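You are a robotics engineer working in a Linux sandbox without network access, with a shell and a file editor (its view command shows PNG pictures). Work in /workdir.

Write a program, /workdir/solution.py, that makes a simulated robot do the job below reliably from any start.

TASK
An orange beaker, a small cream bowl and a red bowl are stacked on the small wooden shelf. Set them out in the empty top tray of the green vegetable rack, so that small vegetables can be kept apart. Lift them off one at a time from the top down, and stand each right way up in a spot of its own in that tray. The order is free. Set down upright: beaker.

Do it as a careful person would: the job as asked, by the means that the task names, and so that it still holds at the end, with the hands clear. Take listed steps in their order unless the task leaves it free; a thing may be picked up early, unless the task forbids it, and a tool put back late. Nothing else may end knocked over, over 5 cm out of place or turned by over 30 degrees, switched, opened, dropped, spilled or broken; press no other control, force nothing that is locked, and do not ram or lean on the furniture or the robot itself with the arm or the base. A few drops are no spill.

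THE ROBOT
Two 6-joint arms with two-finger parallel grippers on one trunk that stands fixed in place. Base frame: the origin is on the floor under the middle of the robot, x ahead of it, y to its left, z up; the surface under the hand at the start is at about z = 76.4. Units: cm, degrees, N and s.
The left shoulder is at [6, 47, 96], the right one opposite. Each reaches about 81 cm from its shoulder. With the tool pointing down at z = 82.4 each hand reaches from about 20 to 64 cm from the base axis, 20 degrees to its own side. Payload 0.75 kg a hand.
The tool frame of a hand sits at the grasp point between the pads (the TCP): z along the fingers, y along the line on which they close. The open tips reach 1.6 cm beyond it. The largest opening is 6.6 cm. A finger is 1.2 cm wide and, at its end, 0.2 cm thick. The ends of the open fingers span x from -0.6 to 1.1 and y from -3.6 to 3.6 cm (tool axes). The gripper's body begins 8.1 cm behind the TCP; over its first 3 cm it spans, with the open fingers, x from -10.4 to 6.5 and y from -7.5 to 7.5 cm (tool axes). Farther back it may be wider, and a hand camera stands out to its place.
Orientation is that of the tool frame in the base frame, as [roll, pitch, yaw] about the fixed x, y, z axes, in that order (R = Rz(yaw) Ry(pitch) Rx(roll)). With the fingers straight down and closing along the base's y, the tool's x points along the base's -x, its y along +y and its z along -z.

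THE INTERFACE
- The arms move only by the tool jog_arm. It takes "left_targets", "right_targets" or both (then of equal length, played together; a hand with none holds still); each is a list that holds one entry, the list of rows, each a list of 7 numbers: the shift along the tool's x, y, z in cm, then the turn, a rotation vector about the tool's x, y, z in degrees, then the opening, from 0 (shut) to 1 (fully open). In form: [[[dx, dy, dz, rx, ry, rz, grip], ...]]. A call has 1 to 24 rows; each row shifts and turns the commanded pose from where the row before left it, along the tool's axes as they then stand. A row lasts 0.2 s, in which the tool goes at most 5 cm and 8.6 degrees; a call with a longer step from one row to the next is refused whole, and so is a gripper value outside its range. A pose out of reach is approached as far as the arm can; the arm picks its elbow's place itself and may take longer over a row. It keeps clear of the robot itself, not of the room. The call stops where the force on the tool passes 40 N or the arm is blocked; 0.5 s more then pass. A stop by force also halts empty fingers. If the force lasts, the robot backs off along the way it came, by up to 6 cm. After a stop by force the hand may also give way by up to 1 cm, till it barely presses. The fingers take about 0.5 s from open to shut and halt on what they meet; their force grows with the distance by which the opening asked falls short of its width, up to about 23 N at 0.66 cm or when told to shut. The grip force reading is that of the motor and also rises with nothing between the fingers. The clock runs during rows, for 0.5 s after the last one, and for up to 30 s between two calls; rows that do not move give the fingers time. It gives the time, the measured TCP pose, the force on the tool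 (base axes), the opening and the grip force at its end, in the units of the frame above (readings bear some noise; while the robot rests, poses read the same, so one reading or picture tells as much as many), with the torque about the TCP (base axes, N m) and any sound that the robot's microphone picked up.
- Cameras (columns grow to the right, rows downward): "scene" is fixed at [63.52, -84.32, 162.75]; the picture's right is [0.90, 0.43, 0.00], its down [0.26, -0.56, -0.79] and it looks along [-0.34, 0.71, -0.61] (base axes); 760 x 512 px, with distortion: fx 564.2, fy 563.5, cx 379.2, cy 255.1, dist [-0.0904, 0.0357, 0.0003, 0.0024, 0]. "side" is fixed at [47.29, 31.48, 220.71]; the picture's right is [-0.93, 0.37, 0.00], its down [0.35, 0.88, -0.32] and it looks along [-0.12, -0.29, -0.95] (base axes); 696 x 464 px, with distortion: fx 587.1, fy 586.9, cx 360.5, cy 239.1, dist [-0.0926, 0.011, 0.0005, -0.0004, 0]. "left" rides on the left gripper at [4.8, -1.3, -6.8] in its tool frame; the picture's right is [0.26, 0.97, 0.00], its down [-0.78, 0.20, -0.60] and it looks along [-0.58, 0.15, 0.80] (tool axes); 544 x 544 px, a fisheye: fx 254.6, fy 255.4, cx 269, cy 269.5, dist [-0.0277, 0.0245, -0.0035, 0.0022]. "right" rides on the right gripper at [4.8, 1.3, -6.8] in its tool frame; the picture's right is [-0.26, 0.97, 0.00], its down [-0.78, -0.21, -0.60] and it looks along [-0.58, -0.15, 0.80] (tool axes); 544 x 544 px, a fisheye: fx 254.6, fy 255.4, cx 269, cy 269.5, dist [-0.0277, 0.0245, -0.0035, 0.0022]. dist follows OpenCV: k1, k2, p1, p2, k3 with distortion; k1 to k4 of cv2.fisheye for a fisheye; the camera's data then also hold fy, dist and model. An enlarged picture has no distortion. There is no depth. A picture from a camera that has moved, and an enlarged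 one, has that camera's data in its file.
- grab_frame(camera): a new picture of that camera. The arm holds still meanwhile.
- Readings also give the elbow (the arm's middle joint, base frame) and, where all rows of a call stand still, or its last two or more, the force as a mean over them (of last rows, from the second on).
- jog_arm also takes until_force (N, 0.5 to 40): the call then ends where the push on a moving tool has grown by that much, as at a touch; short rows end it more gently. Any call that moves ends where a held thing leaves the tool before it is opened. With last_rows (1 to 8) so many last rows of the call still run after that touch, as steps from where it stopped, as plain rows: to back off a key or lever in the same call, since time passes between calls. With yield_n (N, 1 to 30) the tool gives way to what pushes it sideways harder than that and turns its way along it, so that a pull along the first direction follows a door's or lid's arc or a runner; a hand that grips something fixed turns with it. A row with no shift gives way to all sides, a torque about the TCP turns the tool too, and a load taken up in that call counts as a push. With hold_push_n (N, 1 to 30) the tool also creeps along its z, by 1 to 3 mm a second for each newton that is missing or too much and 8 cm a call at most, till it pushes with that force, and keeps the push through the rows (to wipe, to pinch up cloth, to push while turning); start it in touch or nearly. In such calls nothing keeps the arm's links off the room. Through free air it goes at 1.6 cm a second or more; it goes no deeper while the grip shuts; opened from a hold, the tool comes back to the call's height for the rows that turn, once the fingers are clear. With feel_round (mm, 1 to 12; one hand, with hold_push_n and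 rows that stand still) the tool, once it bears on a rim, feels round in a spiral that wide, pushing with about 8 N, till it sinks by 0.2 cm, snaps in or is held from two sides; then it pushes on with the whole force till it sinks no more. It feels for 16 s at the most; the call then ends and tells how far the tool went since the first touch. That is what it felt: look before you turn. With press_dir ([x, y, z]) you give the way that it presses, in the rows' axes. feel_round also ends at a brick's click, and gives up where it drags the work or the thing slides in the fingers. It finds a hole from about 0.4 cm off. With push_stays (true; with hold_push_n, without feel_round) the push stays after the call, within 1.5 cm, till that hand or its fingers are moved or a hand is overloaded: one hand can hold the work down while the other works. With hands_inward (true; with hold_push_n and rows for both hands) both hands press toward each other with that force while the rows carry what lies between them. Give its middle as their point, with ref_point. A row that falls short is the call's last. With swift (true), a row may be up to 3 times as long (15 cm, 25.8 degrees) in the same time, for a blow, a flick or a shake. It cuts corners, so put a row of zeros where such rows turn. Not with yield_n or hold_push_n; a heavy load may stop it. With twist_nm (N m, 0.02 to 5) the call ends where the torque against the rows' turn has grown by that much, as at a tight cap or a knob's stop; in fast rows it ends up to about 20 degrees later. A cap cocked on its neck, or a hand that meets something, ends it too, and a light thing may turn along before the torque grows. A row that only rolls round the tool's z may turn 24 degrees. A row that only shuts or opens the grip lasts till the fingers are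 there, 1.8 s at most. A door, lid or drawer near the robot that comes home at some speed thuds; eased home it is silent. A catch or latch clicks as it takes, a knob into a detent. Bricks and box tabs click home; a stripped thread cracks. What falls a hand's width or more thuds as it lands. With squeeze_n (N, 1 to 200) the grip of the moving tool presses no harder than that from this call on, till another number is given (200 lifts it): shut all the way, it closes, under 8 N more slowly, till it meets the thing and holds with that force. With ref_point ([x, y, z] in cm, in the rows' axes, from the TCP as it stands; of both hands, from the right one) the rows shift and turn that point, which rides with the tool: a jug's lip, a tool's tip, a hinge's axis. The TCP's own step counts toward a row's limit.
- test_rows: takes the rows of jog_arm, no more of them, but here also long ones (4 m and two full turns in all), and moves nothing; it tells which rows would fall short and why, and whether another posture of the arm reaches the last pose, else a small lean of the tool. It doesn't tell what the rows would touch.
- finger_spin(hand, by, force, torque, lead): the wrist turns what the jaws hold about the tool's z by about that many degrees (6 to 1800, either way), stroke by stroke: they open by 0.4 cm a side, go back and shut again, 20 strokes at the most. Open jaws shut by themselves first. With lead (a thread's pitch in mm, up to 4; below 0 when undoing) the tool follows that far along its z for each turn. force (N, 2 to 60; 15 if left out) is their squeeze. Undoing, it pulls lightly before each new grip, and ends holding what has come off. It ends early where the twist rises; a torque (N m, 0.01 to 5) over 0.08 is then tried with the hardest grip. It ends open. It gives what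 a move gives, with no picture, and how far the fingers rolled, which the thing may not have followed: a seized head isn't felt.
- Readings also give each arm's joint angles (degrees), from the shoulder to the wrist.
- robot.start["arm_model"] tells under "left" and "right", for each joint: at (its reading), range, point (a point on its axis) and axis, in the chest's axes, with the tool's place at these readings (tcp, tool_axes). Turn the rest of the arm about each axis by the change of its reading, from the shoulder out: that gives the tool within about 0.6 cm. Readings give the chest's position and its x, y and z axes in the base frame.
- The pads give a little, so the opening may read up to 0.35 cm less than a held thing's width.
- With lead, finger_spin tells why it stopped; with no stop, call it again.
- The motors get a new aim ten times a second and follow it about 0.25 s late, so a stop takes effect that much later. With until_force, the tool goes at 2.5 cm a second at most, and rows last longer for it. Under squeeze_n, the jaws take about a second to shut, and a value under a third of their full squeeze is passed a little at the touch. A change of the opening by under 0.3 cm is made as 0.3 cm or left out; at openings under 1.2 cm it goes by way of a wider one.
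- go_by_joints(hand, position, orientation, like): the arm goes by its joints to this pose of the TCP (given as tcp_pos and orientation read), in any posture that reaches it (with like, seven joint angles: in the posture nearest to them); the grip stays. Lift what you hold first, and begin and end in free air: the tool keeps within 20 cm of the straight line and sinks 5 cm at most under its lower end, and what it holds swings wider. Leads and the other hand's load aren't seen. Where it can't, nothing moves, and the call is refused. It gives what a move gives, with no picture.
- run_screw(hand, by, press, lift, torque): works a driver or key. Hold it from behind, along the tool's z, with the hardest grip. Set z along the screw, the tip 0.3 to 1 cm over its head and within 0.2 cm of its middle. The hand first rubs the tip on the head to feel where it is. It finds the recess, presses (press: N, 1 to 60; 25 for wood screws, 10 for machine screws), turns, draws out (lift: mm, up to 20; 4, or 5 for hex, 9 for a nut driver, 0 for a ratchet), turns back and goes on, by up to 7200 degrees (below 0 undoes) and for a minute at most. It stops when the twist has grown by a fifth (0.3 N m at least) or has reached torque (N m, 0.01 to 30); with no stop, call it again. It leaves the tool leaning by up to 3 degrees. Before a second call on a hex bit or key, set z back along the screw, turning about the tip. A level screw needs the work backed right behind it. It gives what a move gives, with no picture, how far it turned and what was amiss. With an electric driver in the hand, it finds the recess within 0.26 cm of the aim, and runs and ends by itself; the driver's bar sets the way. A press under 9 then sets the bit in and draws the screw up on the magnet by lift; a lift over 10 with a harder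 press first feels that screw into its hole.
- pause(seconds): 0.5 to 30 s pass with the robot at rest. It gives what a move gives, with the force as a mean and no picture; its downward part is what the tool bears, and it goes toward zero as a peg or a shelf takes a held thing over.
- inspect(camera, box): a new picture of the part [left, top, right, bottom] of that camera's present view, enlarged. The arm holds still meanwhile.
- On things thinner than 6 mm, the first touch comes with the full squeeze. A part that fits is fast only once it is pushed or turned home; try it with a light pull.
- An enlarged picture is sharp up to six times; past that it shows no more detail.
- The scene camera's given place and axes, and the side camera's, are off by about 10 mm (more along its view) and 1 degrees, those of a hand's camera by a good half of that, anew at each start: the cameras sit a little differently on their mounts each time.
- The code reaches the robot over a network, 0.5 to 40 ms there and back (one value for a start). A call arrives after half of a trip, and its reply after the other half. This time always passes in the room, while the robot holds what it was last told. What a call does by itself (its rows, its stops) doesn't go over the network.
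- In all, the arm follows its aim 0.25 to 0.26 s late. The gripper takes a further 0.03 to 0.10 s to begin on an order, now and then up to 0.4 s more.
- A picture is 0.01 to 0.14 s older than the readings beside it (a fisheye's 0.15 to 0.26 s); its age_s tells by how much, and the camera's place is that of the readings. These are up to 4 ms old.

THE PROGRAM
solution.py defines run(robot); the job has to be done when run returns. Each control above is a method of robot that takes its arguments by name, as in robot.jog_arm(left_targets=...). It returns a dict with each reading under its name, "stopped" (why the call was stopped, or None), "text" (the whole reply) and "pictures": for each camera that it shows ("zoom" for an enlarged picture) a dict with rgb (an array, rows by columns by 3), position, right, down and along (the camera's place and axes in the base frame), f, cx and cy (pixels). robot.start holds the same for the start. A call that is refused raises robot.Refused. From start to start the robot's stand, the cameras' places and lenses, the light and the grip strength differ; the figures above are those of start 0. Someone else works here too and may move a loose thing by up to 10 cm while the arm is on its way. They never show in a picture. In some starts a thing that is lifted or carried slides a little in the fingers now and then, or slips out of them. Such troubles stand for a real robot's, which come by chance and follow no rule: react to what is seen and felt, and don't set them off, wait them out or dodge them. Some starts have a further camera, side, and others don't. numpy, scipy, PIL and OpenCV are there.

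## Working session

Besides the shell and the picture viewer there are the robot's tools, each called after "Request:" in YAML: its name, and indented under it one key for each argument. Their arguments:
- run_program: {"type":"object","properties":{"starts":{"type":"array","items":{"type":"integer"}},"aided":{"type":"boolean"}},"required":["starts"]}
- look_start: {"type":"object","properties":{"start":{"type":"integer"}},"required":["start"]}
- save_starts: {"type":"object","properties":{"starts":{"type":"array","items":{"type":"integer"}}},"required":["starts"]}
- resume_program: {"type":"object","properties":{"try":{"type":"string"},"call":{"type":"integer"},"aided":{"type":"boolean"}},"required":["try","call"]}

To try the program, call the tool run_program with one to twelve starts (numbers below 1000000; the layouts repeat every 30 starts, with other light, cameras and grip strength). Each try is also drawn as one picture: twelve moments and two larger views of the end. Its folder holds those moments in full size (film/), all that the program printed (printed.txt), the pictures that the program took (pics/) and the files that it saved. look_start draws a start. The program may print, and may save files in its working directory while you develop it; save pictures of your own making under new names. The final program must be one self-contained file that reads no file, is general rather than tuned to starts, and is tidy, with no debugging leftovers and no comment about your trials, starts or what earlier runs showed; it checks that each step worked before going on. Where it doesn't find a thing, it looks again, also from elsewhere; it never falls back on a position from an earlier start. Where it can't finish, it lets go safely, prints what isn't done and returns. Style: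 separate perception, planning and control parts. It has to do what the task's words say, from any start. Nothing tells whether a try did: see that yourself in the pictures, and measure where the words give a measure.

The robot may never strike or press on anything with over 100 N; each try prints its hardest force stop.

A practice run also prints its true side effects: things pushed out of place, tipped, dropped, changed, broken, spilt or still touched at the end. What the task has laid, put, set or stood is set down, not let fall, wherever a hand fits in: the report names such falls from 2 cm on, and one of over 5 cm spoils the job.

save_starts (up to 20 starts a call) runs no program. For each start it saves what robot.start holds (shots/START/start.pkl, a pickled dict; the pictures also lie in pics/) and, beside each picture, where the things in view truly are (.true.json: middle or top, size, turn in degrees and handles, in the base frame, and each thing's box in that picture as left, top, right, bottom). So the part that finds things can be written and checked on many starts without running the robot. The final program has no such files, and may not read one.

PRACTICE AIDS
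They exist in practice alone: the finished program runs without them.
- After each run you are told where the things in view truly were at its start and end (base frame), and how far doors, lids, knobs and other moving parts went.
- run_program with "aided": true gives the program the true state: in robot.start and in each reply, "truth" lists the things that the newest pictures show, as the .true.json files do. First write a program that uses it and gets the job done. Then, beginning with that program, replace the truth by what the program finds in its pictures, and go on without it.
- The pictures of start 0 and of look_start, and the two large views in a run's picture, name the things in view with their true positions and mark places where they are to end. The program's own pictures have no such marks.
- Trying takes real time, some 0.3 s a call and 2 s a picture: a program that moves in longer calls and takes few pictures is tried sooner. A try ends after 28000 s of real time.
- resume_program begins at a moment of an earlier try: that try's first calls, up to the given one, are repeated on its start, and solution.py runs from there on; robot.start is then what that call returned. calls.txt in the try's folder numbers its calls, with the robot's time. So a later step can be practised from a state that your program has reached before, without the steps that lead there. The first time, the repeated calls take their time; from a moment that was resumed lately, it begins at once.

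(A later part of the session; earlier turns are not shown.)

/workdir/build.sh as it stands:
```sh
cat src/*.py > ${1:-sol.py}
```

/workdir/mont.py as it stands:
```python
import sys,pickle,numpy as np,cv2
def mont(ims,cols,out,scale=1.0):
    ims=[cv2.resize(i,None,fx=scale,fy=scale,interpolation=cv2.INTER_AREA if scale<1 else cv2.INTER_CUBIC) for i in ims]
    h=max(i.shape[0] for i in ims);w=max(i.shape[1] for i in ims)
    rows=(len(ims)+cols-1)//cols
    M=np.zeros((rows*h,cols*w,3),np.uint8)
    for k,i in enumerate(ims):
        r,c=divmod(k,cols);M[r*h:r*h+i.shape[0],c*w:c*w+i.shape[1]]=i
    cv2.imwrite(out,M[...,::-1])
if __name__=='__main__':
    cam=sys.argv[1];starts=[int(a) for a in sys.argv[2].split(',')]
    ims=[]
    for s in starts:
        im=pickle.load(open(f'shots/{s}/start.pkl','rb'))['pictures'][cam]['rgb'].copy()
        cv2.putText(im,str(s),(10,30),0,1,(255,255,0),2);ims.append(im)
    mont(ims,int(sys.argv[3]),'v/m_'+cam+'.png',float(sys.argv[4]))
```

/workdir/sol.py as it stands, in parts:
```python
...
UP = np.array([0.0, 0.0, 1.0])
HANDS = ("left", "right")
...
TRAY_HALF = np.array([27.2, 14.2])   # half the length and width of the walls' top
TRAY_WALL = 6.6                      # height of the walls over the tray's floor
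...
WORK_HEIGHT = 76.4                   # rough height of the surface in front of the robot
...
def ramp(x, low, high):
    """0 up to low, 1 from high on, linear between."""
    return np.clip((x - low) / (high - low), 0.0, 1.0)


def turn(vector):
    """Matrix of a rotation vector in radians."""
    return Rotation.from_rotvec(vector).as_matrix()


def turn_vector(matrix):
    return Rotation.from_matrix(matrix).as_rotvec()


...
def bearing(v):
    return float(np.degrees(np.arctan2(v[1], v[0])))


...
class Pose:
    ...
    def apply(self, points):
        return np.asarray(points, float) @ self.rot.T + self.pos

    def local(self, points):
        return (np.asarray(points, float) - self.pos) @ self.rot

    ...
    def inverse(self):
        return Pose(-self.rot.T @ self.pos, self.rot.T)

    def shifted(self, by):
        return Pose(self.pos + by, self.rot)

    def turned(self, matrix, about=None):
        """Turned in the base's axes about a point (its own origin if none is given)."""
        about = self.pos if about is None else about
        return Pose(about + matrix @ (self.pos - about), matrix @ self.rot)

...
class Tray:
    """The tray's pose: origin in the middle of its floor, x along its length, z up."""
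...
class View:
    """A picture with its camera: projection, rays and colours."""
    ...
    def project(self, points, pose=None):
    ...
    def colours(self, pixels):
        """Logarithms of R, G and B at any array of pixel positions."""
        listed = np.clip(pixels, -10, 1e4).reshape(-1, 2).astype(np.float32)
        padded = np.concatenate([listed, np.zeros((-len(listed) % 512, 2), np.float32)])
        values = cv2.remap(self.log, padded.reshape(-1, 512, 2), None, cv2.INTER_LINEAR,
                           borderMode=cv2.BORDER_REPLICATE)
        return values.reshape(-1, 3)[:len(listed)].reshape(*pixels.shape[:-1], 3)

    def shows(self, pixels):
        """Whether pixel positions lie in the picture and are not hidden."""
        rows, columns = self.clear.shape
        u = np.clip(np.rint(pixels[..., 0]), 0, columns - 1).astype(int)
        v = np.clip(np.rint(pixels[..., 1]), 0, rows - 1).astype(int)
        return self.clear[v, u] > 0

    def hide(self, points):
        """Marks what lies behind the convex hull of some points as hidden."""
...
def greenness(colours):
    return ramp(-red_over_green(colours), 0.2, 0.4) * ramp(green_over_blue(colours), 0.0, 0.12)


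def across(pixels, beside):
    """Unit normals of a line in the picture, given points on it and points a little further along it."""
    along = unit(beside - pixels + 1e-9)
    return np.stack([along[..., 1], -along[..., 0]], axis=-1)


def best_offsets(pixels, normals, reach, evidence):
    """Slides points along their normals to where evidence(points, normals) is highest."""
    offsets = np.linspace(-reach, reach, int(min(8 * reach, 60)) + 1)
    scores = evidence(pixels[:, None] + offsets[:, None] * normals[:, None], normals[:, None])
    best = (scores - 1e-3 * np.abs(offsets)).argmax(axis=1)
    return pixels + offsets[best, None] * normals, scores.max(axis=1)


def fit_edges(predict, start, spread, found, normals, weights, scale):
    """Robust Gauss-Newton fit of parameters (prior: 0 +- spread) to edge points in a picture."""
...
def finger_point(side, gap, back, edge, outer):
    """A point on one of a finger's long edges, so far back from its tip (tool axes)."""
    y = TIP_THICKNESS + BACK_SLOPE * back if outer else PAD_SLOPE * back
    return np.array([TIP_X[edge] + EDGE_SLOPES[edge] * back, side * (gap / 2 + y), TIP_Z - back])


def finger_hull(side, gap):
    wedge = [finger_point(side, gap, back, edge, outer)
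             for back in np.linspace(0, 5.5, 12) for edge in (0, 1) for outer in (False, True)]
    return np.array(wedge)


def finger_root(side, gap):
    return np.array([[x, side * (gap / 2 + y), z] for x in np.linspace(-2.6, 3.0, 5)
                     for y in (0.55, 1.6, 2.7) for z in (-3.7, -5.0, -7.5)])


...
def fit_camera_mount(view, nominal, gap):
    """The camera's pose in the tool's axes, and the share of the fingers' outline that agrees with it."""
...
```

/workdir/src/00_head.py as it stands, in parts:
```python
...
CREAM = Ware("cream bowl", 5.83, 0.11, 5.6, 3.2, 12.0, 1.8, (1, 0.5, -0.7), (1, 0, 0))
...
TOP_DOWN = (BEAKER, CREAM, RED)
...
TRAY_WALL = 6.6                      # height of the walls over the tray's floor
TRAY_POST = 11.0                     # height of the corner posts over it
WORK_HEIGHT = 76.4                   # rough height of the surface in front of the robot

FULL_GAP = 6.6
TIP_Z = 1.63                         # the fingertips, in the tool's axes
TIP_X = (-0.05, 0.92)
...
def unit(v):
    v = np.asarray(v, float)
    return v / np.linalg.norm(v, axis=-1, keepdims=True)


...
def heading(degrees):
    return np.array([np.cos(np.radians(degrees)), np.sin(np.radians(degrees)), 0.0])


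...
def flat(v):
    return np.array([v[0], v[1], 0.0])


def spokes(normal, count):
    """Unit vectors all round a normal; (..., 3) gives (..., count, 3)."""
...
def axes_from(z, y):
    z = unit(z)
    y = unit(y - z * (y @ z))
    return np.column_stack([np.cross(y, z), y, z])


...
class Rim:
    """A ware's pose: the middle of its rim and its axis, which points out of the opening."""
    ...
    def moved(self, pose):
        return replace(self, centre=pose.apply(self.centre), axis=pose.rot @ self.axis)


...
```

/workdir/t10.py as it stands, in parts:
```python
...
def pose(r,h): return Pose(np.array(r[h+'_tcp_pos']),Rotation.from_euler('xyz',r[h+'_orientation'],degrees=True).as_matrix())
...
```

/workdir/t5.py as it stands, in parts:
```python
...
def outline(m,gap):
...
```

View /workdir/v/a.png

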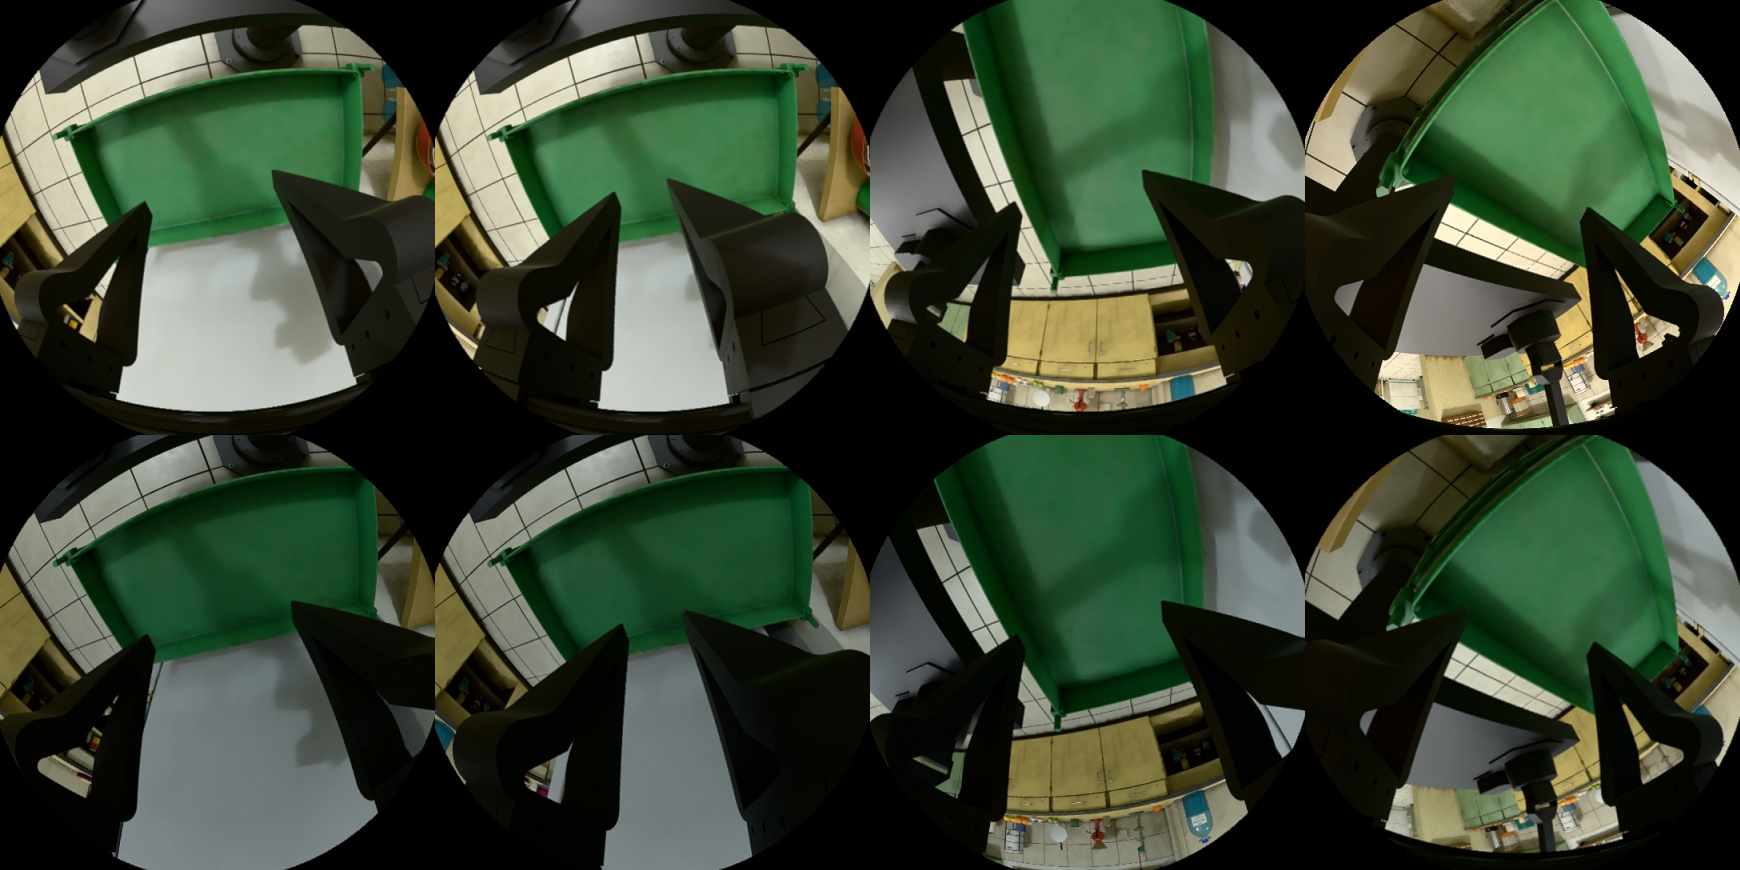

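```bash
cd /workdir && cat > src/12_tray.py <<'E'

# ---- The tray -----------------------------------------------------------------------------

def tray_outline(step=0.8, corner=3.0):
    """Points along the walls' top in the tray's axes, with the outward direction at each."""
    points, outward = [], []
    for along in (0, 1):
        for side in (-1, 1):
            for place in np.arange(corner - TRAY_HALF[along], TRAY_HALF[along] - corner, step):
                out = side * np.eye(3)[1 - along]
                points.append(place * np.eye(3)[along] + TRAY_HALF[1 - along] * out + TRAY_WALL * UP)
                outward.append(out)
    return np.array(points), np.array(outward)


def propose_tray(views):
    """A rough pose of the tray: the best match of its rectangle to the green that is seen from above."""
    xs, ys = np.meshgrid(np.arange(0.0, 90.0), np.arange(-100.0, 100.0), indexing="ij")
    plane = np.stack([xs, ys, np.full(xs.shape, WORK_HEIGHT + TRAY_WALL)], axis=-1)
    votes = np.zeros(xs.shape, np.float32)
    for view in views:
        pixels = view.project(plane)
        votes += view.shows(pixels) * (2 * greenness(view.colours(pixels)) - 1)
    offsets = np.stack(np.meshgrid(np.arange(-36, 37), np.arange(-36, 37), [0], indexing="ij"), axis=-1)[:, :, 0]
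    best_score, best = 300.0, None
    for yaw in range(0, 180, 3):
        rot = turn(np.radians(yaw) * UP)
        margin = Tray(Pose(np.zeros(3), rot)).margin(offsets)
        scores = cv2.filter2D(votes, -1, np.where(margin > 0, 1.0, -1.0 * (margin > -4)), borderType=cv2.BORDER_CONSTANT)
        index = np.unravel_index(scores.argmax(), scores.shape)
        if scores[index] > best_score:
            best_score, best = scores[index], Tray(Pose(plane[index] - TRAY_WALL * UP, rot))
    return best


def refine_tray(view, guess, pivot, spread=3.0, reaches=(24, 12, 6, 3, 2)):
    """Fits the walls' outline. The picture's lean about a pivot is fitted too, since the tray is level.

    Returns the tray, the rotation that levels the view, and the share of the outline that agrees.
    """
    points, outward = tray_outline()
    inside = np.sum((points - guess.pose.local(view.pose.pos)) * outward, axis=1) > 2.0
    points, outward = points[inside], outward[inside]
    spreads = np.r_[spread, spread, 0.6, np.radians([2 * spread, 3.0, 3.0])]

    def tray_pose(x):
        return guess.pose.turned(turn(x[3] * UP)).shifted(x[:3])

    def predict(x, places=points):
        return view.project(tray_pose(x).apply(places), view.pose.turned(turn([x[4], x[5], 0.0]), pivot))

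    def green_ends(pixels, normals):
        return sum(greenness(view.colours(pixels - step * normals)) - greenness(view.colours(pixels + step * normals))
                   for step in (1.0, 2.5)) / 2

    x = np.zeros(6)
    for reach in reaches:
        pixels = predict(x)
        normals = across(pixels, predict(x, points + 0.05 * np.cross(UP, outward)))
        normals *= np.sign(np.sum((predict(x, points + 0.05 * outward) - pixels) * normals, axis=1, keepdims=True))
        found, strength = best_offsets(pixels, normals, reach, green_ends)
        in_sight = view.shows(found + 3 * normals) & view.shows(found - 3 * normals)
        x, errors = fit_edges(predict, x, spreads, found, normals,
                              0.2 * in_sight * ramp(strength, 0.3, 0.6), max(reach / 3, 1.0))
    agrees = in_sight & (np.abs(errors) < 2) & (strength > 0.4)
    return Tray(tray_pose(x)), turn([x[4], x[5], 0.0]), float(agrees.sum() / len(inside))
E
./build.sh && cat > t14.py <<'E'
import pickle,time,numpy as np,cv2
import sol
from sol import *
from mont import mont
np.set_printoptions(precision=2,suppress=True,linewidth=160)
def tool_of(r,h): return Pose(np.array(r[h+'_tcp_pos']),Rotation.from_euler('xyz',r[h+'_orientation'],degrees=True).as_matrix())
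def calib(st,h):
    v=View(st['pictures'][h]);tool=tool_of(st,h);nom=tool.inverse()@v.pose
    m,ag=fit_camera_mount(v,nom,st[h+'_finger_gap']);return nom,m,ag
def mkview(pic,nom,m,gap):
    v=View(pic);tool=v.pose@nom.inverse();v.pose=tool@m
    for side in(-1,1):
        v.hide(tool.apply(finger_hull(side,gap)));v.hide(tool.apply(finger_root(side,gap)))
    return v,tool
if __name__=='__main__':
  ims=[]
  for s in (0,1,3):
    st=pickle.load(open(f'shots/{s}/start.pkl','rb'));cal={h:calib(st,h) for h in HANDS}
    vs=[mkview(st['pictures'][h],*cal[h][:2],6.6)[0] for h in HANDS]
    t=time.time();T=propose_tray(vs);print(s,'prop',T.pose.pos,bearing(T.pose.rot[:,0]),round(time.time()-t,2))
    out,log=pickle.load(open(f'runs/005_start{s}/out.pkl','rb'))
    for o in out:
        if o['tag'] in('tray','t6','t0'):
            v,tool=mkview(o['pic'],*cal[o['h']][:2],o['gap'])
            t=time.time();T2,lev,ag=refine_tray(v,T,tool.pos)
            print('  ',o['tag'],T2.pose.pos-[42,o['y0']-44,76.4],round(bearing(T2.pose.rot[:,0]),1),np.degrees(turn_vector(lev)),round(ag,2),round(time.time()-t,2))
            im=v.rgb.copy();im[v.clear==0]//=2
            for p in v.project(T2.pose.apply(tray_outline()[0]),v.pose.turned(lev,tool.pos)): cv2.circle(im,tuple(np.rint(p).astype(int)),1,(255,0,255),-1)
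            ims.append(im)
  mont(ims[:1]+ims[2:5]+ims[10:11]+ims[12:],4,'v/a.png',0.85)
E
python3 t14.py
```

```text
bash: ./build.sh: Permission denied
python3.13: can't open file '/workdir/t14.py': [Errno 2] No such file or directory
```

View /workdir/v/a.png

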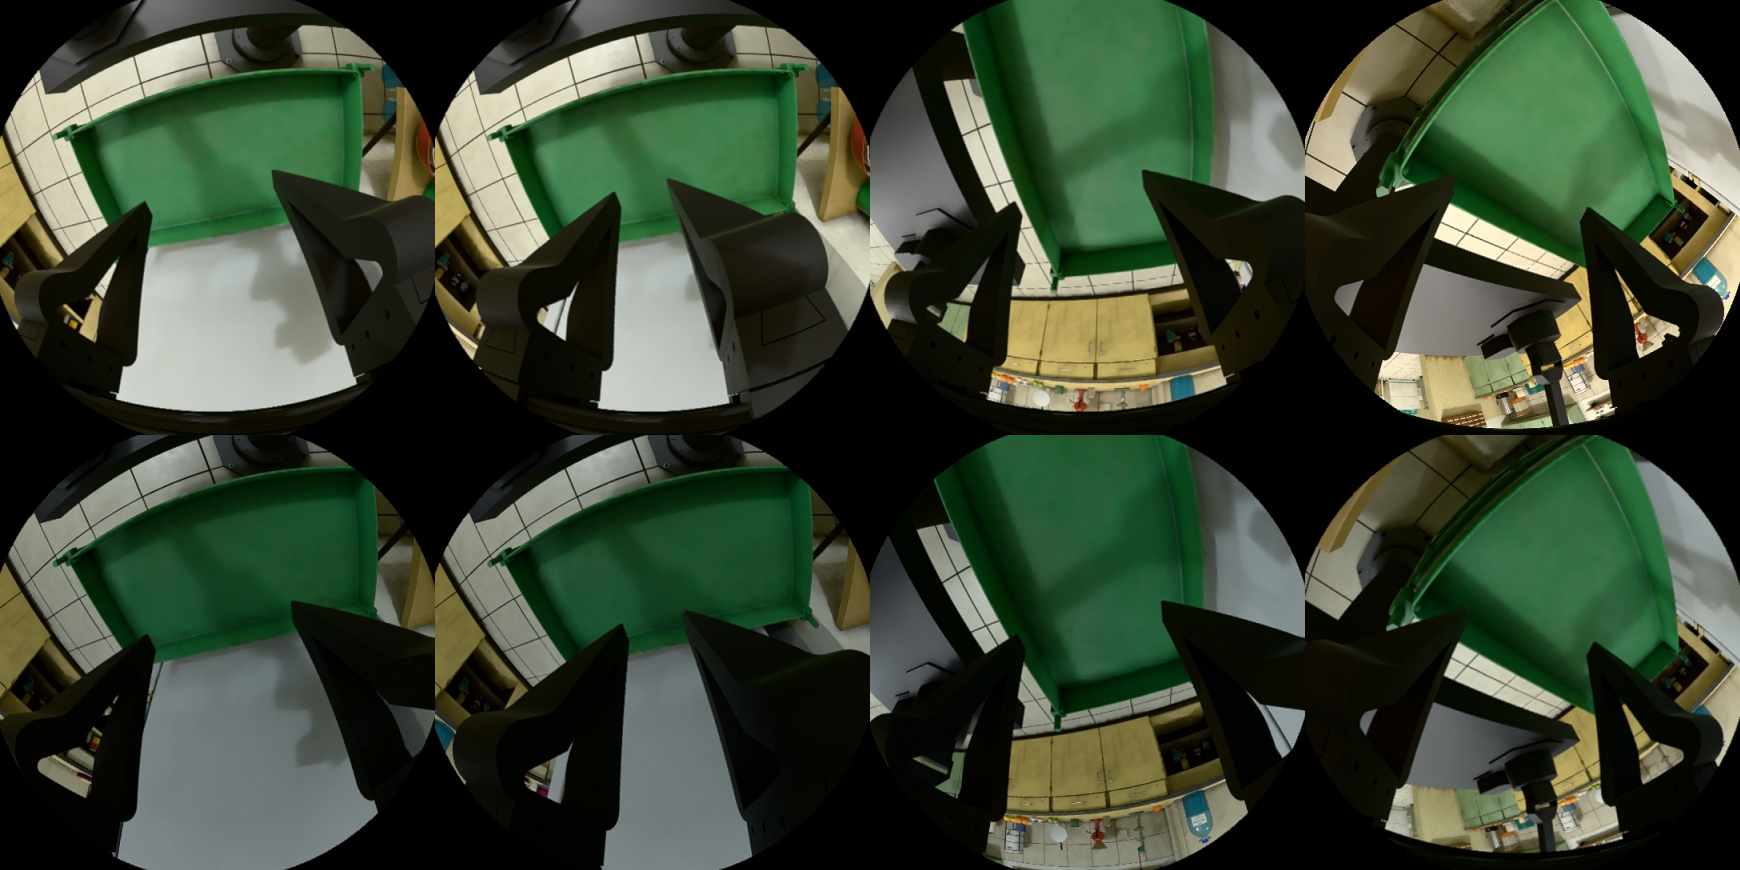

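```bash
cd /workdir && sh build.sh && cat > t14.py <<'E'
import pickle,time,numpy as np,cv2
import sol
from sol import *
from mont import mont
np.set_printoptions(precision=2,suppress=True,linewidth=160)
def tool_of(r,h): return Pose(np.array(r[h+'_tcp_pos']),Rotation.from_euler('xyz',r[h+'_orientation'],degrees=True).as_matrix())
def calib(st,h):
    v=View(st['pictures'][h]);tool=tool_of(st,h);nom=tool.inverse()@v.pose
    m,ag=fit_camera_mount(v,nom,st[h+'_finger_gap']);return nom,m,ag
def mkview(pic,nom,m,gap):
    v=View(pic);tool=v.pose@nom.inverse();v.pose=tool@m
    for side in(-1,1):
        v.hide(tool.apply(finger_hull(side,gap)));v.hide(tool.apply(finger_root(side,gap)))
    return v,tool
if __name__=='__main__':
  ims=[]
  for s in (0,1,3):
    st=pickle.load(open(f'shots/{s}/start.pkl','rb'));cal={h:calib(st,h) for h in HANDS}
    vs=[mkview(st['pictures'][h],*cal[h][:2],6.6)[0] for h in HANDS]
    t=time.time();T=propose_tray(vs);print(s,'prop',T.pose.pos,bearing(T.pose.rot[:,0]),round(time.time()-t,2))
    out,log=pickle.load(open(f'runs/005_start{s}/out.pkl','rb'))
    for o in out:
        if o['tag'] in('tray','t6','t0'):
            v,tool=mkview(o['pic'],*cal[o['h']][:2],o['gap'])
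            t=time.time();T2,lev,ag=refine_tray(v,T,tool.pos)
            print('  ',o['tag'],T2.pose.pos-[42,o['y0']-44,76.4],round(bearing(T2.pose.rot[:,0]),1),np.degrees(turn_vector(lev)),round(ag,2),round(time.time()-t,2))
            im=v.rgb.copy();im[v.clear==0]//=2
            for p in v.project(T2.pose.apply(tray_outline()[0]),v.pose.turned(lev,tool.pos)): cv2.circle(im,tuple(np.rint(p).astype(int)),1,(255,0,255),-1)
            ims.append(im)
  mont(ims[:1]+ims[2:5]+ims[10:11]+ims[12:],4,'v/a.png',0.85)
E
python3 t14.py
```

```text
0 prop [ 41.  -30.   76.4] 89.99999999999999 0.13
   tray [-0.72  0.03 -0.04] 87.9 [0.08 4.84 0.  ] 0.76 0.02
   tray [-0.33  1.26 -0.  ] 88.1 [1.54 3.99 0.  ] 0.7 0.02
   tray [0.28 0.48 0.15] 87.9 [-0.34  3.05  0.  ] 0.56 0.02
   t6 [-0.72  0.74 -0.15] 89.9 [ 1.09 -0.56  0.  ] 0.62 0.02
   t0 [-0.16  0.6  -0.18] 90.8 [ 1.1  -0.82  0.  ] 0.39 0.02
1 prop [ 40.  -20.   76.4] 89.99999999999999 0.12
   tray [-0.74 -1.09  0.19] 90.3 [1.72 0.69 0.  ] 0.77 0.02
   tray [-0.67 -1.1   0.19] 90.4 [1.65 0.5  0.  ] 0.66 0.02
   tray [-0.09 -0.28  0.34] 90.3 [ 2.  -0.2  0. ] 0.53 0.02
   t6 [-0.66 -0.12  0.22] 88.5 [0.91 1.85 0.  ] 0.59 0.02
   t0 [-0.75  0.28  0.16] 88.0 [1.1  1.47 0.  ] 0.37 0.02
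3 prop [ 39.  -29.   76.4] 89.99999999999999 0.12
   tray [-1.36  0.26  0.2 ] 93.3 [-3.39 -1.55  0.  ] 0.77 0.02
   tray [-1.12  1.78  0.22] 93.6 [-1.59 -2.17  0.  ] 0.66 0.02
   tray [-0.66  0.61  0.38] 92.2 [-2.92 -1.96  0.  ] 0.52 0.02
   t6 [-1.11 -0.08 -0.05] 87.8 [1.14 0.79 0.  ] 0.61 0.02
   t0 [-1.02  0.79 -0.17] 87.4 [1.56 0.49 0.  ] 0.34 0.02
```

View /workdir/v/a.png

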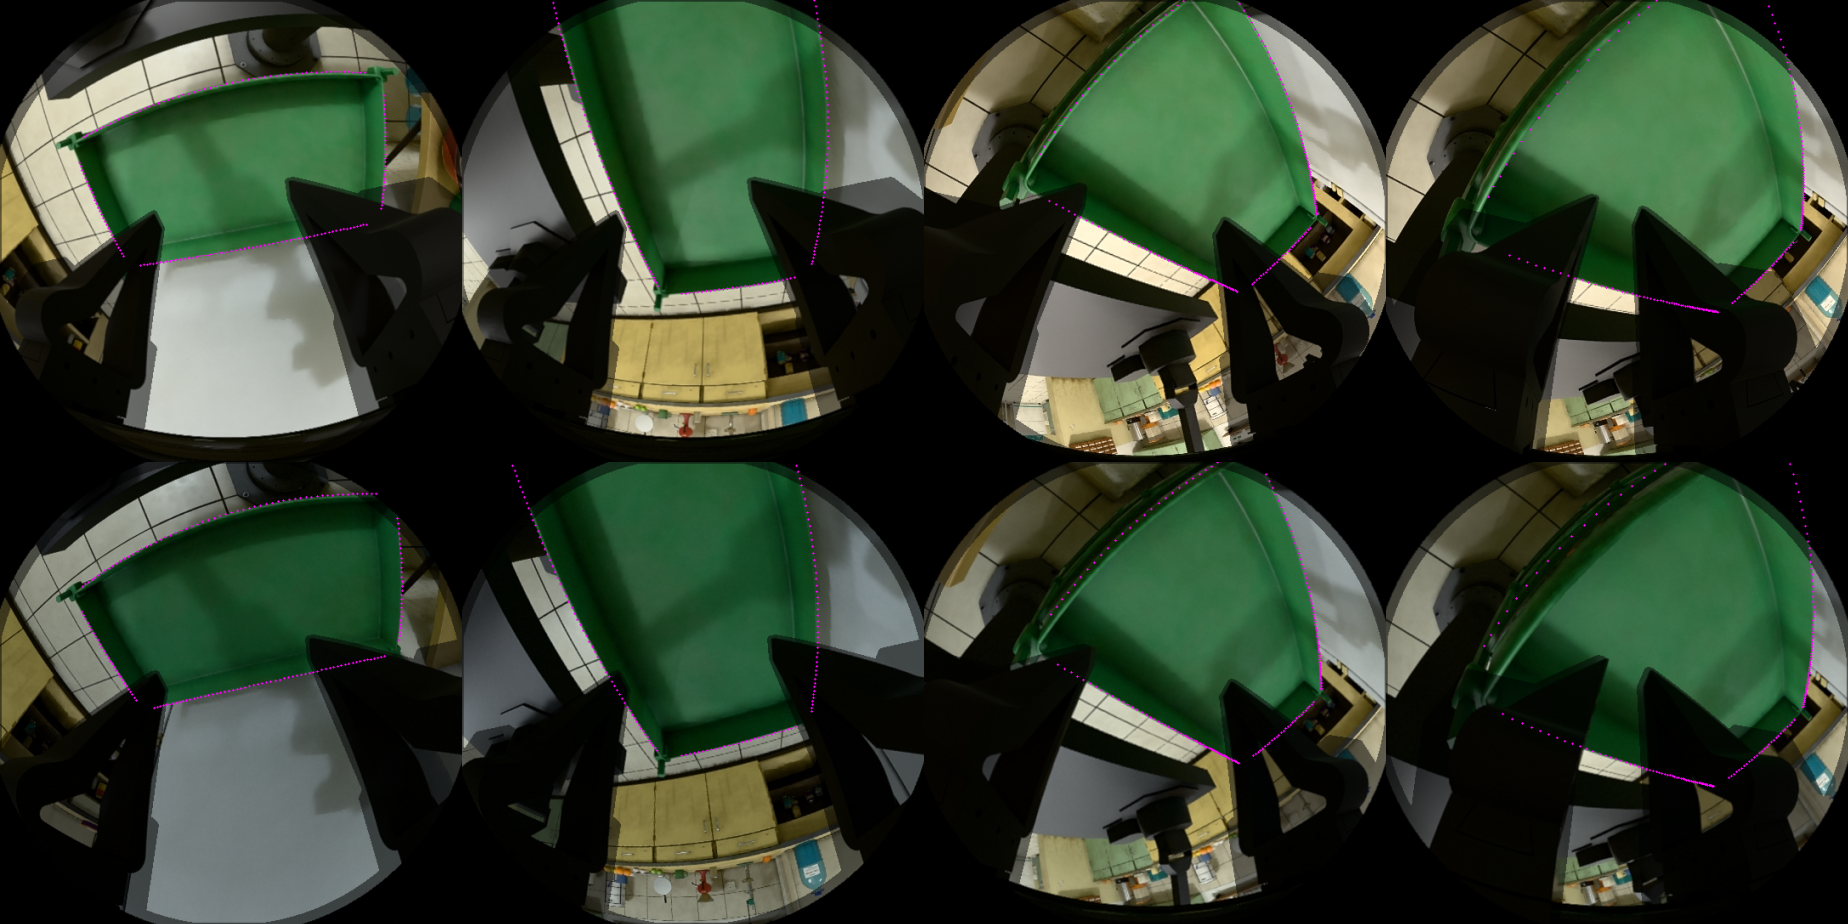

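```bash
cd /workdir && cat > src/20_planning.py <<'E'

# ======================================================================================
# Planning
# ======================================================================================

class Trouble(Exception):
    """A step could not be done as planned."""


# ---- The arm ------------------------------------------------------------------------------

def joints_for(hand, pos, rot):
    """Waist, shoulder, elbow and the three wrist angles (degrees) for any array of tool poses."""
    wrist = pos - WRIST_TO_TCP * rot[..., 2] - SHOULDERS[hand]
    span = np.linalg.norm(wrist, axis=-1)
    slope = np.arccos(wrist[..., 2] / span)
    upper = np.hypot(*UPPER_ARM)

    def corner(beside, opposite):
        return np.arccos(np.clip((beside ** 2 + span ** 2 - opposite ** 2) / (2 * beside * span), -1, 1))

    waist = np.arctan2(wrist[..., 1], wrist[..., 0])
    shoulder = slope - corner(upper, FOREARM) - np.arctan2(UPPER_ARM[0], UPPER_ARM[2 - 1])
    forearm = slope + corner(FOREARM, upper)
    frame = Rotation.from_euler("ZY", np.stack([waist, forearm], axis=-1).reshape(-1, 2)).as_matrix()
    rest = frame.reshape(*waist.shape, 3, 3).swapaxes(-1, -2) @ rot
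    return np.degrees(np.stack([waist, shoulder, forearm - shoulder, np.arctan2(rest[..., 1, 2], rest[..., 0, 2]),
                                np.arccos(np.clip(rest[..., 2, 2], -1, 1)),
                                np.arctan2(rest[..., 2, 1], -rest[..., 2, 0])], axis=-1))


def pose_for(hand, joints):
    waist, shoulder, elbow = joints[:3]
    upper = Rotation.from_euler("ZY", [waist, shoulder], degrees=True)
    forearm = Rotation.from_euler("ZY", [waist, shoulder + elbow], degrees=True)
    tool = forearm * Rotation.from_euler("ZYZ", joints[3:], degrees=True)
    wrist = SHOULDERS[hand] + upper.apply([UPPER_ARM[0], 0, UPPER_ARM[1]]) + forearm.apply(FOREARM * UP)
    return Pose(wrist + tool.apply(WRIST_TO_TCP * UP), tool.as_matrix())


def joint_margin(joints):
    """Degrees to the nearest end of a joint's working range; below 0 for a pose out of reach."""
    return np.minimum(joints - JOINT_RANGES[:, 0], JOINT_RANGES[:, 1] - joints).min(axis=-1)


# ---- What may be touched on the way ---------------------------------------------------------

def finger_balls(gap):
    """Balls (x, y, z, radius) in the tool's axes along the fingers."""
    return np.array([[*finger_point(side, gap, back, edge, True), 0.0]
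                     for side in (-1, 1) for back in (0.0, 1.5, 3.0, 4.5) for edge in (0, 1)])


def body_balls(hand, gap):
    """The same for the rest of the hand: finger roots, rail, cameras and wrist."""
    roots = [[x, side * (gap / 2 + 1.6), z, 1.4] for x in (-1.5, 1.9) for side in (-1, 1) for z in (-4.9, -6.8)]
    rail = [[x, y, -9.6, 2.0] for x in (-1.0, 1.0) for y in (-6.0, -3.0, 0.0, 3.0, 6.0)]
    cameras = [[5.3, -1.3 * WARE_SIDE[hand], -7.4, 2.2], [-8.0, -1.0, -11.5, 3.6], [-8.0, 1.0, -11.5, 3.6]]
    wrist = [[0.0, 0.0, z, 4.5] for z in (-13.5, -17.0, -21.0)]
    return np.array(roots + rail + cameras + wrist)


def ware_balls(rim):
    """Points round a ware's rim, belly and foot, in the axes in which the rim is given."""
    ware, ring = rim.ware, spokes(rim.axis, 16)
    levels = ((0.0, ware.radius + ware.half_band), (0.65, (2 * ware.radius + ware.foot_radius) / 3), (1.0, ware.foot_radius))
    points = np.concatenate([rim.centre - depth * ware.height * rim.axis + radius * ring for depth, radius in levels])
    return np.column_stack([points, np.zeros(len(points))])


def placed(balls, pos, rot):
    """Balls given in the tool's axes, at any array of tool poses."""
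    centres = balls[:, :3] @ rot.swapaxes(-1, -2) + pos[..., None, :]
    return np.concatenate([centres, np.broadcast_to(balls[:, 3:], (*centres.shape[:-1], 1))], axis=-1)


def outside(beside, above):
    """Distance from a solid, given how far a point lies beside it and above it."""
    return np.hypot(np.maximum(beside, 0), np.maximum(above, 0)) + np.minimum(np.maximum(beside, above), 0)


class Scene:
    """Where the tray, the shelf and the wares were last seen."""

    def __init__(self, tray):
        self.tray = tray
        self.rims = {}
        self.stack_foot = None
        self.other_hand = np.zeros((0, 4))

    def in_tray(self, rim):
        return self.tray.margin(rim.centre) > 0 and rim.centre[2] < self.tray.floor + 14

    def nested(self, rim):
        """The wares that share a stack with a rim, its own included."""
        return {rim.ware} | {other.ware for other in self.rims.values()
                             if np.linalg.norm(flat(other.centre - rim.centre)) < max(other.ware.radius, rim.ware.radius)}

    def move_tray(self, tray):
        """Takes over a new sighting of the tray; what stands in it goes along."""
        change = tray.pose @ self.tray.pose.inverse()
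        self.rims = {ware: rim.moved(change) if self.in_tray(rim) else rim for ware, rim in self.rims.items()}
        self.tray = tray

    @property
    def shelf_end(self):
        """The horizontal direction along the tray toward the end at which the shelf stands."""
        along = self.tray.pose.rot[:, 0]
        return along * np.sign(along @ (self.stack_foot - self.tray.pose.pos))

    def clearance(self, balls, ignore=(), supports=True):
        """The least distance of balls (..., n, 4) from everything; supports are the tray's floor and the shelf."""
        points, z = balls[..., :3], balls[..., 2]
        local = self.tray.pose.local(points)
        margin = self.tray.margin(points)
        back = self.tray.pose.rot[:, 1] * np.sign(self.tray.pose.rot[0, 1])
        distances = [outside(np.abs(margin - TRAY_SIDE / 2) - TRAY_SIDE / 2, local[..., 2] - TRAY_WALL),
                     outside(np.linalg.norm(np.abs(local[..., :2]) - TRAY_HALF, axis=-1) - 2.5, local[..., 2] - TRAY_POST),
                     TRAY_HALF[1] - (points - self.tray.pose.pos) @ back,
                     outside(points[..., 0] - ROBOT_PLATE[0], z - ROBOT_PLATE[1])]
        if supports:
            distances.append(local[..., 2])
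        if self.stack_foot is not None:
            offset = points - self.stack_foot
            beyond = offset @ self.shelf_end
            past_tray = (points - self.tray.pose.pos) @ self.shelf_end - TRAY_HALF[0]
            front = -offset @ back - 14
            distances += [outside(np.maximum(room - beyond, front + 4), offset[..., 2] - height) for room, height in CLUTTER]
            distances.append(outside(CLUTTER[0][0] - offset @ back, -beyond - 2))
            if supports:
                distances.append(outside(np.maximum(5 - past_tray, front), offset[..., 2]))
        for ware, rim in self.rims.items():
            if ware not in ignore:
                distances.append(outside(np.linalg.norm((points - rim.centre)[..., :2], axis=-1) - ware.radius - ware.half_band,
                                         z - rim.centre[2] - ware.radius * np.sin(np.radians(rim.tilt))))
        for ball in self.other_hand:
            distances.append(np.linalg.norm(points - ball[:3], axis=-1) - ball[3])
        return (np.min(distances, axis=0) - balls[..., 3]).min(axis=-1)


# ---- Grips ----------------------------------------------------------------------------------

@dataclass(frozen=True)
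class Grip:
    """A pinch on a ware's wall: where round the rim, and how far the hand leans along the wall (degrees)."""
    hand: str
    azimuth: float
    lean: float

    def _directions(self, rim):
        out = unit(np.cross(np.cross(rim.axis, heading(self.azimuth)), rim.axis))
        flare = np.radians(rim.ware.flare)
        return out, np.cos(flare) * rim.axis + np.sin(flare) * out

    def pose(self, rim, rise=0.0):
        """The tool's pose in the pinch, or drawn back from there up the wall by so many cm."""
        out, up_wall = self._directions(rim)
        along = np.cross(rim.axis, out)
        lean = np.radians(self.lean)
        rot = axes_from(-np.cos(lean) * up_wall - np.sin(lean) * along, WARE_SIDE[self.hand] * np.cross(up_wall, along))
        tips = rim.centre + rim.ware.radius * out + (rise - rim.ware.bite) * up_wall
        return Pose(tips - rot @ [np.mean(TIP_X), 0.0, TIP_Z], rot)


def grip_quality(scene, grip, rim, shifts, rise):
    """How good a grip is with the ware shifted to several places, there and some way above; below 0 it won't do."""
    pose = grip.pose(rim)
    pos = pose.pos + shifts + np.linspace(0, rise, 3)[:, None, None] * UP
    reach = joint_margin(joints_for(grip.hand, pos, pose.rot)).min(axis=0)
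    room = np.full(len(shifts), -1.0)
    pos = pos[:, reach > 0]
    room[reach > 0] = np.minimum(
        scene.clearance(placed(finger_balls(PINCH_GAP), pos, pose.rot), scene.nested(rim)),
        scene.clearance(placed(body_balls(grip.hand, PINCH_GAP), pos, pose.rot), {rim.ware})).min(axis=0, initial=9.0)
    return np.minimum(np.minimum(reach / 8, (room - 0.5) / 2), 1.0)


def free_spots(scene, ware):
    """Places for a ware's rim in the tray, and how much room it has at each."""
    grid = np.stack(np.meshgrid(np.arange(-24, 24.1, 1.5), np.arange(-10.5, 10.6, 1.5), [ware.height]), axis=-1)
    spots = scene.tray.pose.apply(grid.reshape(-1, 3))
    room = room_at(scene, ware, spots)
    return spots[room > 1.5], room[room > 1.5]


def room_at(scene, ware, spots):
    """The gap between a ware and the tray's walls or the other wares, with its middle at some spots."""
    room = scene.tray.margin(spots) - TRAY_SIDE - ware.radius
    for other in scene.rims.values():
        if other.ware is not ware and scene.in_tray(other):
            apart = np.linalg.norm((spots - other.centre)[..., :2], axis=-1)
            room = np.minimum(room, apart - ware.radius - other.ware.radius - 1.0)
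    return room


def plan_pick(scene, hand, rim, lean, rise):
    """The best grip with a given lean on a ware where it stands, and its quality."""
    grips = [Grip(hand, azimuth, lean) for azimuth in range(0, 360, 15)]
    scores = [grip_quality(scene, grip, rim, np.zeros((1, 3)), rise)[0]
              + 0.005 * min(joint_margin(joints_for(hand, grip.pose(rim).pos, grip.pose(rim).rot)), 40) for grip in grips]
    return grips[int(np.argmax(scores))], max(scores)


def plan_place(scene, hand, ware, lean, wish, rise):
    """The best spot in the tray and the grip's azimuth there for a given lean: (grip, rim, quality, score)."""
    spots, room = free_spots(scene, ware)
    origin = Rim(ware, np.zeros(3), UP)
    best = None
    for azimuth in range(0, 360, 15):
        grip = Grip(hand, azimuth, lean)
        quality = np.minimum(grip_quality(scene, grip, origin, spots, rise), (room - 0.5) / 2.5)
        score = quality - (0 if wish is None else 0.05 * np.linalg.norm((spots - wish)[:, :2], axis=1))
        score[quality <= 0] -= 10
        if len(spots) and (best is None or score.max() > best[3]):
            n = score.argmax()
            best = grip, Rim(ware, spots[n], UP), quality[n], score[n]
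    return best
E
python3 - <<'E'
import re
p='/workdir/src/00_head.py';s=open(p).read()
s=s.replace('''TRAY_POST = 11.0 ''','''TRAY_SIDE = 1.2                      # how much farther in their foot lies
TRAY_POST = 11.0 ''')
s=s.replace('''FULL_GAP = 6.6
''','''CLUTTER = ((9.5, 18.0), (15.0, 37.0))    # behind the stack the hand keeps out from so far on, up to so high

SHOULDERS = {"left": np.array([6.0, 47.0, 96.0]), "right": np.array([6.0, -47.0, 96.0])}
UPPER_ARM, FOREARM, WRIST_TO_TCP = (5.95, 30.0), 30.0, 19.98
JOINT_RANGES = np.array([[-170, 170], [-100, 66], [27, 170], [-168, 168], [12, 122], [-168, 168]])
ROBOT_PLATE = (20.0, 85.0)           # its front and its top
WARE_SIDE = {"left": 1, "right": -1}     # the side, along the tool's y, toward which the hand's camera looks

FULL_GAP = 6.6
PINCH_GAP = 2.2
''')
open(p,'w').write(s)
p='/workdir/src/20_planning.py';s=open(p).read()
s=s.replace("np.arctan2(UPPER_ARM[0], UPPER_ARM[2 - 1])","np.arctan2(*UPPER_ARM)")
open(p,'w').write(s)
E
sh build.sh; cat > t15.py <<'E'
import time
from sol import *
np.set_printoptions(precision=2,suppress=True,linewidth=160)
q=np.array([20,10,60,15,70,-100.]);P=pose_for('left',q);print(joints_for('left',P.pos,P.rot))
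for y0 in (13,23):
    S=Scene(Tray(Pose(np.array([42,y0-44,76.4]),turn(np.pi/2*UP))));S.stack_foot=np.array([39,y0,86.5])
    S.rims={w:Rim(w,np.array([39,y0,z]),UP) for w,z in zip(TOP_DOWN,(97.9,92.8,92.6))}
    g=Grip('left',180,0);print(g.pose(S.rims[CREAM]))
    for w in TOP_DOWN:
        for lean in (-40,-30,-20,-10,0,10,20,30,40):
            t=time.time()
            g,q=plan_pick(S,'left',S.rims[w],lean,8);b=plan_place(S,'left',w,lean,None,8.5)
            print(y0,w.name,lean,'pick',g.azimuth,round(q,2),'place',b[0].azimuth,b[1].centre,round(b[2],2),round(time.time()-t,2))
        del S.rims[w]
E
python3 t15.py
```

```text
[  20.   10.   60.   15.   70. -100.]
Pose(pos=array([33.21, 12.56, 92.63]), rot=array([[ 0.  ,  0.98,  0.21],
       [ 1.  , -0.  , -0.  ],
       [ 0.  ,  0.21, -0.98]]))
13 beaker -40 pick 270 1.2 place 165 [ 39.  -14.5  86.4] 1.0 0.13
13 beaker -30 pick 255 1.2 place 180 [ 40.5 -11.5  86.4] 0.99 0.12
13 beaker -20 pick 210 1.2 place 180 [ 34.5 -11.5  86.4] 0.45 0.12
13 beaker -10 pick 195 1.2 place 0 [ 49.5 -50.5  86.4] -1.97 0.11
13 beaker 0 pick 195 1.2 place 0 [ 49.5 -50.5  86.4] -1.97 0.11
13 beaker 10 pick 165 1.19 place 0 [ 49.5 -50.5  86.4] -1.97 0.11
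13 beaker 20 pick 135 1.2 place 60 [ 36.  -11.5  86.4] 0.99 0.11
13 beaker 30 pick 135 1.2 place 60 [ 43.5 -11.5  86.4] 0.51 0.12
13 beaker 40 pick 135 1.18 place 90 [ 37.5 -13.   86.4] 0.27 0.12
13 cream bowl -40 pick 255 0.74 place 195 [ 43.5 -16.   82. ] 0.55 0.1
13 cream bowl -30 pick 255 1.16 place 180 [ 40.5 -16.   82. ] 0.24 0.1
13 cream bowl -20 pick 240 1.2 place 150 [ 42. -13.  82.] 0.08 0.1
13 cream bowl -10 pick 195 1.2 place 135 [ 39. -13.  82.] 0.08 0.1
13 cream bowl 0 pick 195 1.2 place 120 [ 37.5 -13.   82. ] -0.38 0.1
13 cream bowl 10 pick 180 1.2 place 90 [ 37.5 -14.5  82. ] -0.13 0.1
13 cream bowl 20 pick 165 1.2 place 105 [ 39. -13.  82.] -0.4 0.1
13 cream bowl 30 pick 150 1.04 place 75 [ 45.  -14.5  82. ] -0.54 0.1
13 cream bowl 40 pick 135 0.59 place 75 [ 37.5 -20.5  82. ] -0.46 0.1
13 red bowl -40 pick 255 1.2 place 195 [ 43.5 -16.   82.5] 0.44 0.09
13 red bowl -30 pick 255 1.2 place 180 [ 42.  -16.   82.5] 0.36 0.09
13 red bowl -20 pick 240 1.2 place 135 [ 39.  -16.   82.5] 0.02 0.08
13 red bowl -10 pick 195 1.2 place 135 [ 39.  -14.5  82.5] 0.05 0.08
13 red bowl 0 pick 195 1.2 place 120 [ 39.  -14.5  82.5] -0.75 0.08
13 red bowl 10 pick 180 1.2 place 105 [ 39.  -14.5  82.5] -0.22 0.09
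13 red bowl 20 pick 165 1.2 place 105 [ 39.  -14.5  82.5] -0.3 0.08
13 red bowl 30 pick 165 1.18 place 60 [ 42.  -17.5  82.5] -0.35 0.08
13 red bowl 40 pick 150 1.19 place 90 [ 40.5 -17.5  82.5] -0.61 0.09
Pose(pos=array([33.21, 22.57, 92.63]), rot=array([[ 0.  ,  0.98,  0.21],
       [ 1.  , -0.  , -0.  ],
       [ 0.  ,  0.21, -0.98]]))
23 beaker -40 pick 285 1.2 place 120 [37.5 -3.  86.4] 1.0 0.17
23 beaker -30 pick 270 1.2 place 120 [39.  -3.  86.4] 1.0 0.15
23 beaker -20 pick 240 1.2 place 105 [36.  -3.  86.4] 1.0 0.14
23 beaker -10 pick 195 1.2 place 90 [36.  -3.  86.4] 1.0 0.13
23 beaker 0 pick 195 1.2 place 60 [36.  -3.  86.4] 1.0 0.13
23 beaker 10 pick 165 1.2 place 15 [36.  -3.  86.4] 1.0 0.13
23 beaker 20 pick 135 1.2 place 0 [39.  -3.  86.4] 1.0 0.14
23 beaker 30 pick 135 1.2 place 0 [37.5 -7.5 86.4] 1.0 0.16
23 beaker 40 pick 135 1.2 place 0 [ 37.5 -12.   86.4] 1.0 0.18
23 cream bowl -40 pick 270 0.74 place 135 [ 39. -12.  82.] 1.0 0.13
23 cream bowl -30 pick 270 1.16 place 135 [ 40.5 -12.   82. ] 1.0 0.12
23 cream bowl -20 pick 255 1.2 place 120 [42. -9. 82.] 1.0 0.12
23 cream bowl -10 pick 225 1.2 place 90 [39.  -7.5 82. ] 1.0 0.11
23 cream bowl 0 pick 195 1.2 place 75 [39.  -7.5 82. ] 1.0 0.11
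23 cream bowl 10 pick 180 1.2 place 75 [42. -9. 82.] 1.0 0.11
23 cream bowl 20 pick 165 1.2 place 60 [ 43.5 -10.5  82. ] 1.0 0.12
23 cream bowl 30 pick 150 1.04 place 60 [ 43.5 -13.5  82. ] 1.0 0.12
23 cream bowl 40 pick 135 0.59 place 60 [ 45. -15.  82.] 1.0 0.12
23 red bowl -40 pick 270 1.2 place 150 [ 43.5 -13.5  82.5] 1.0 0.1
23 red bowl -30 pick 270 1.2 place 135 [ 42.  -12.   82.5] 1.0 0.1
23 red bowl -20 pick 255 1.2 place 120 [ 42.  -10.5  82.5] 1.0 0.09
23 red bowl -10 pick 225 1.2 place 105 [42.  -9.  82.5] 1.0 0.09
23 red bowl 0 pick 195 1.2 place 90 [42.  -9.  82.5] 1.0 0.1
23 red bowl 10 pick 180 1.2 place 75 [43.5 -9.  82.5] 1.0 0.09
23 red bowl 20 pick 165 1.2 place 60 [ 43.5 -10.5  82.5] 1.0 0.1
23 red bowl 30 pick 165 1.2 place 60 [ 42.  -15.   82.5] 1.0 0.1
23 red bowl 40 pick 150 1.2 place 60 [ 45.  -16.5  82.5] 0.84 0.1
```

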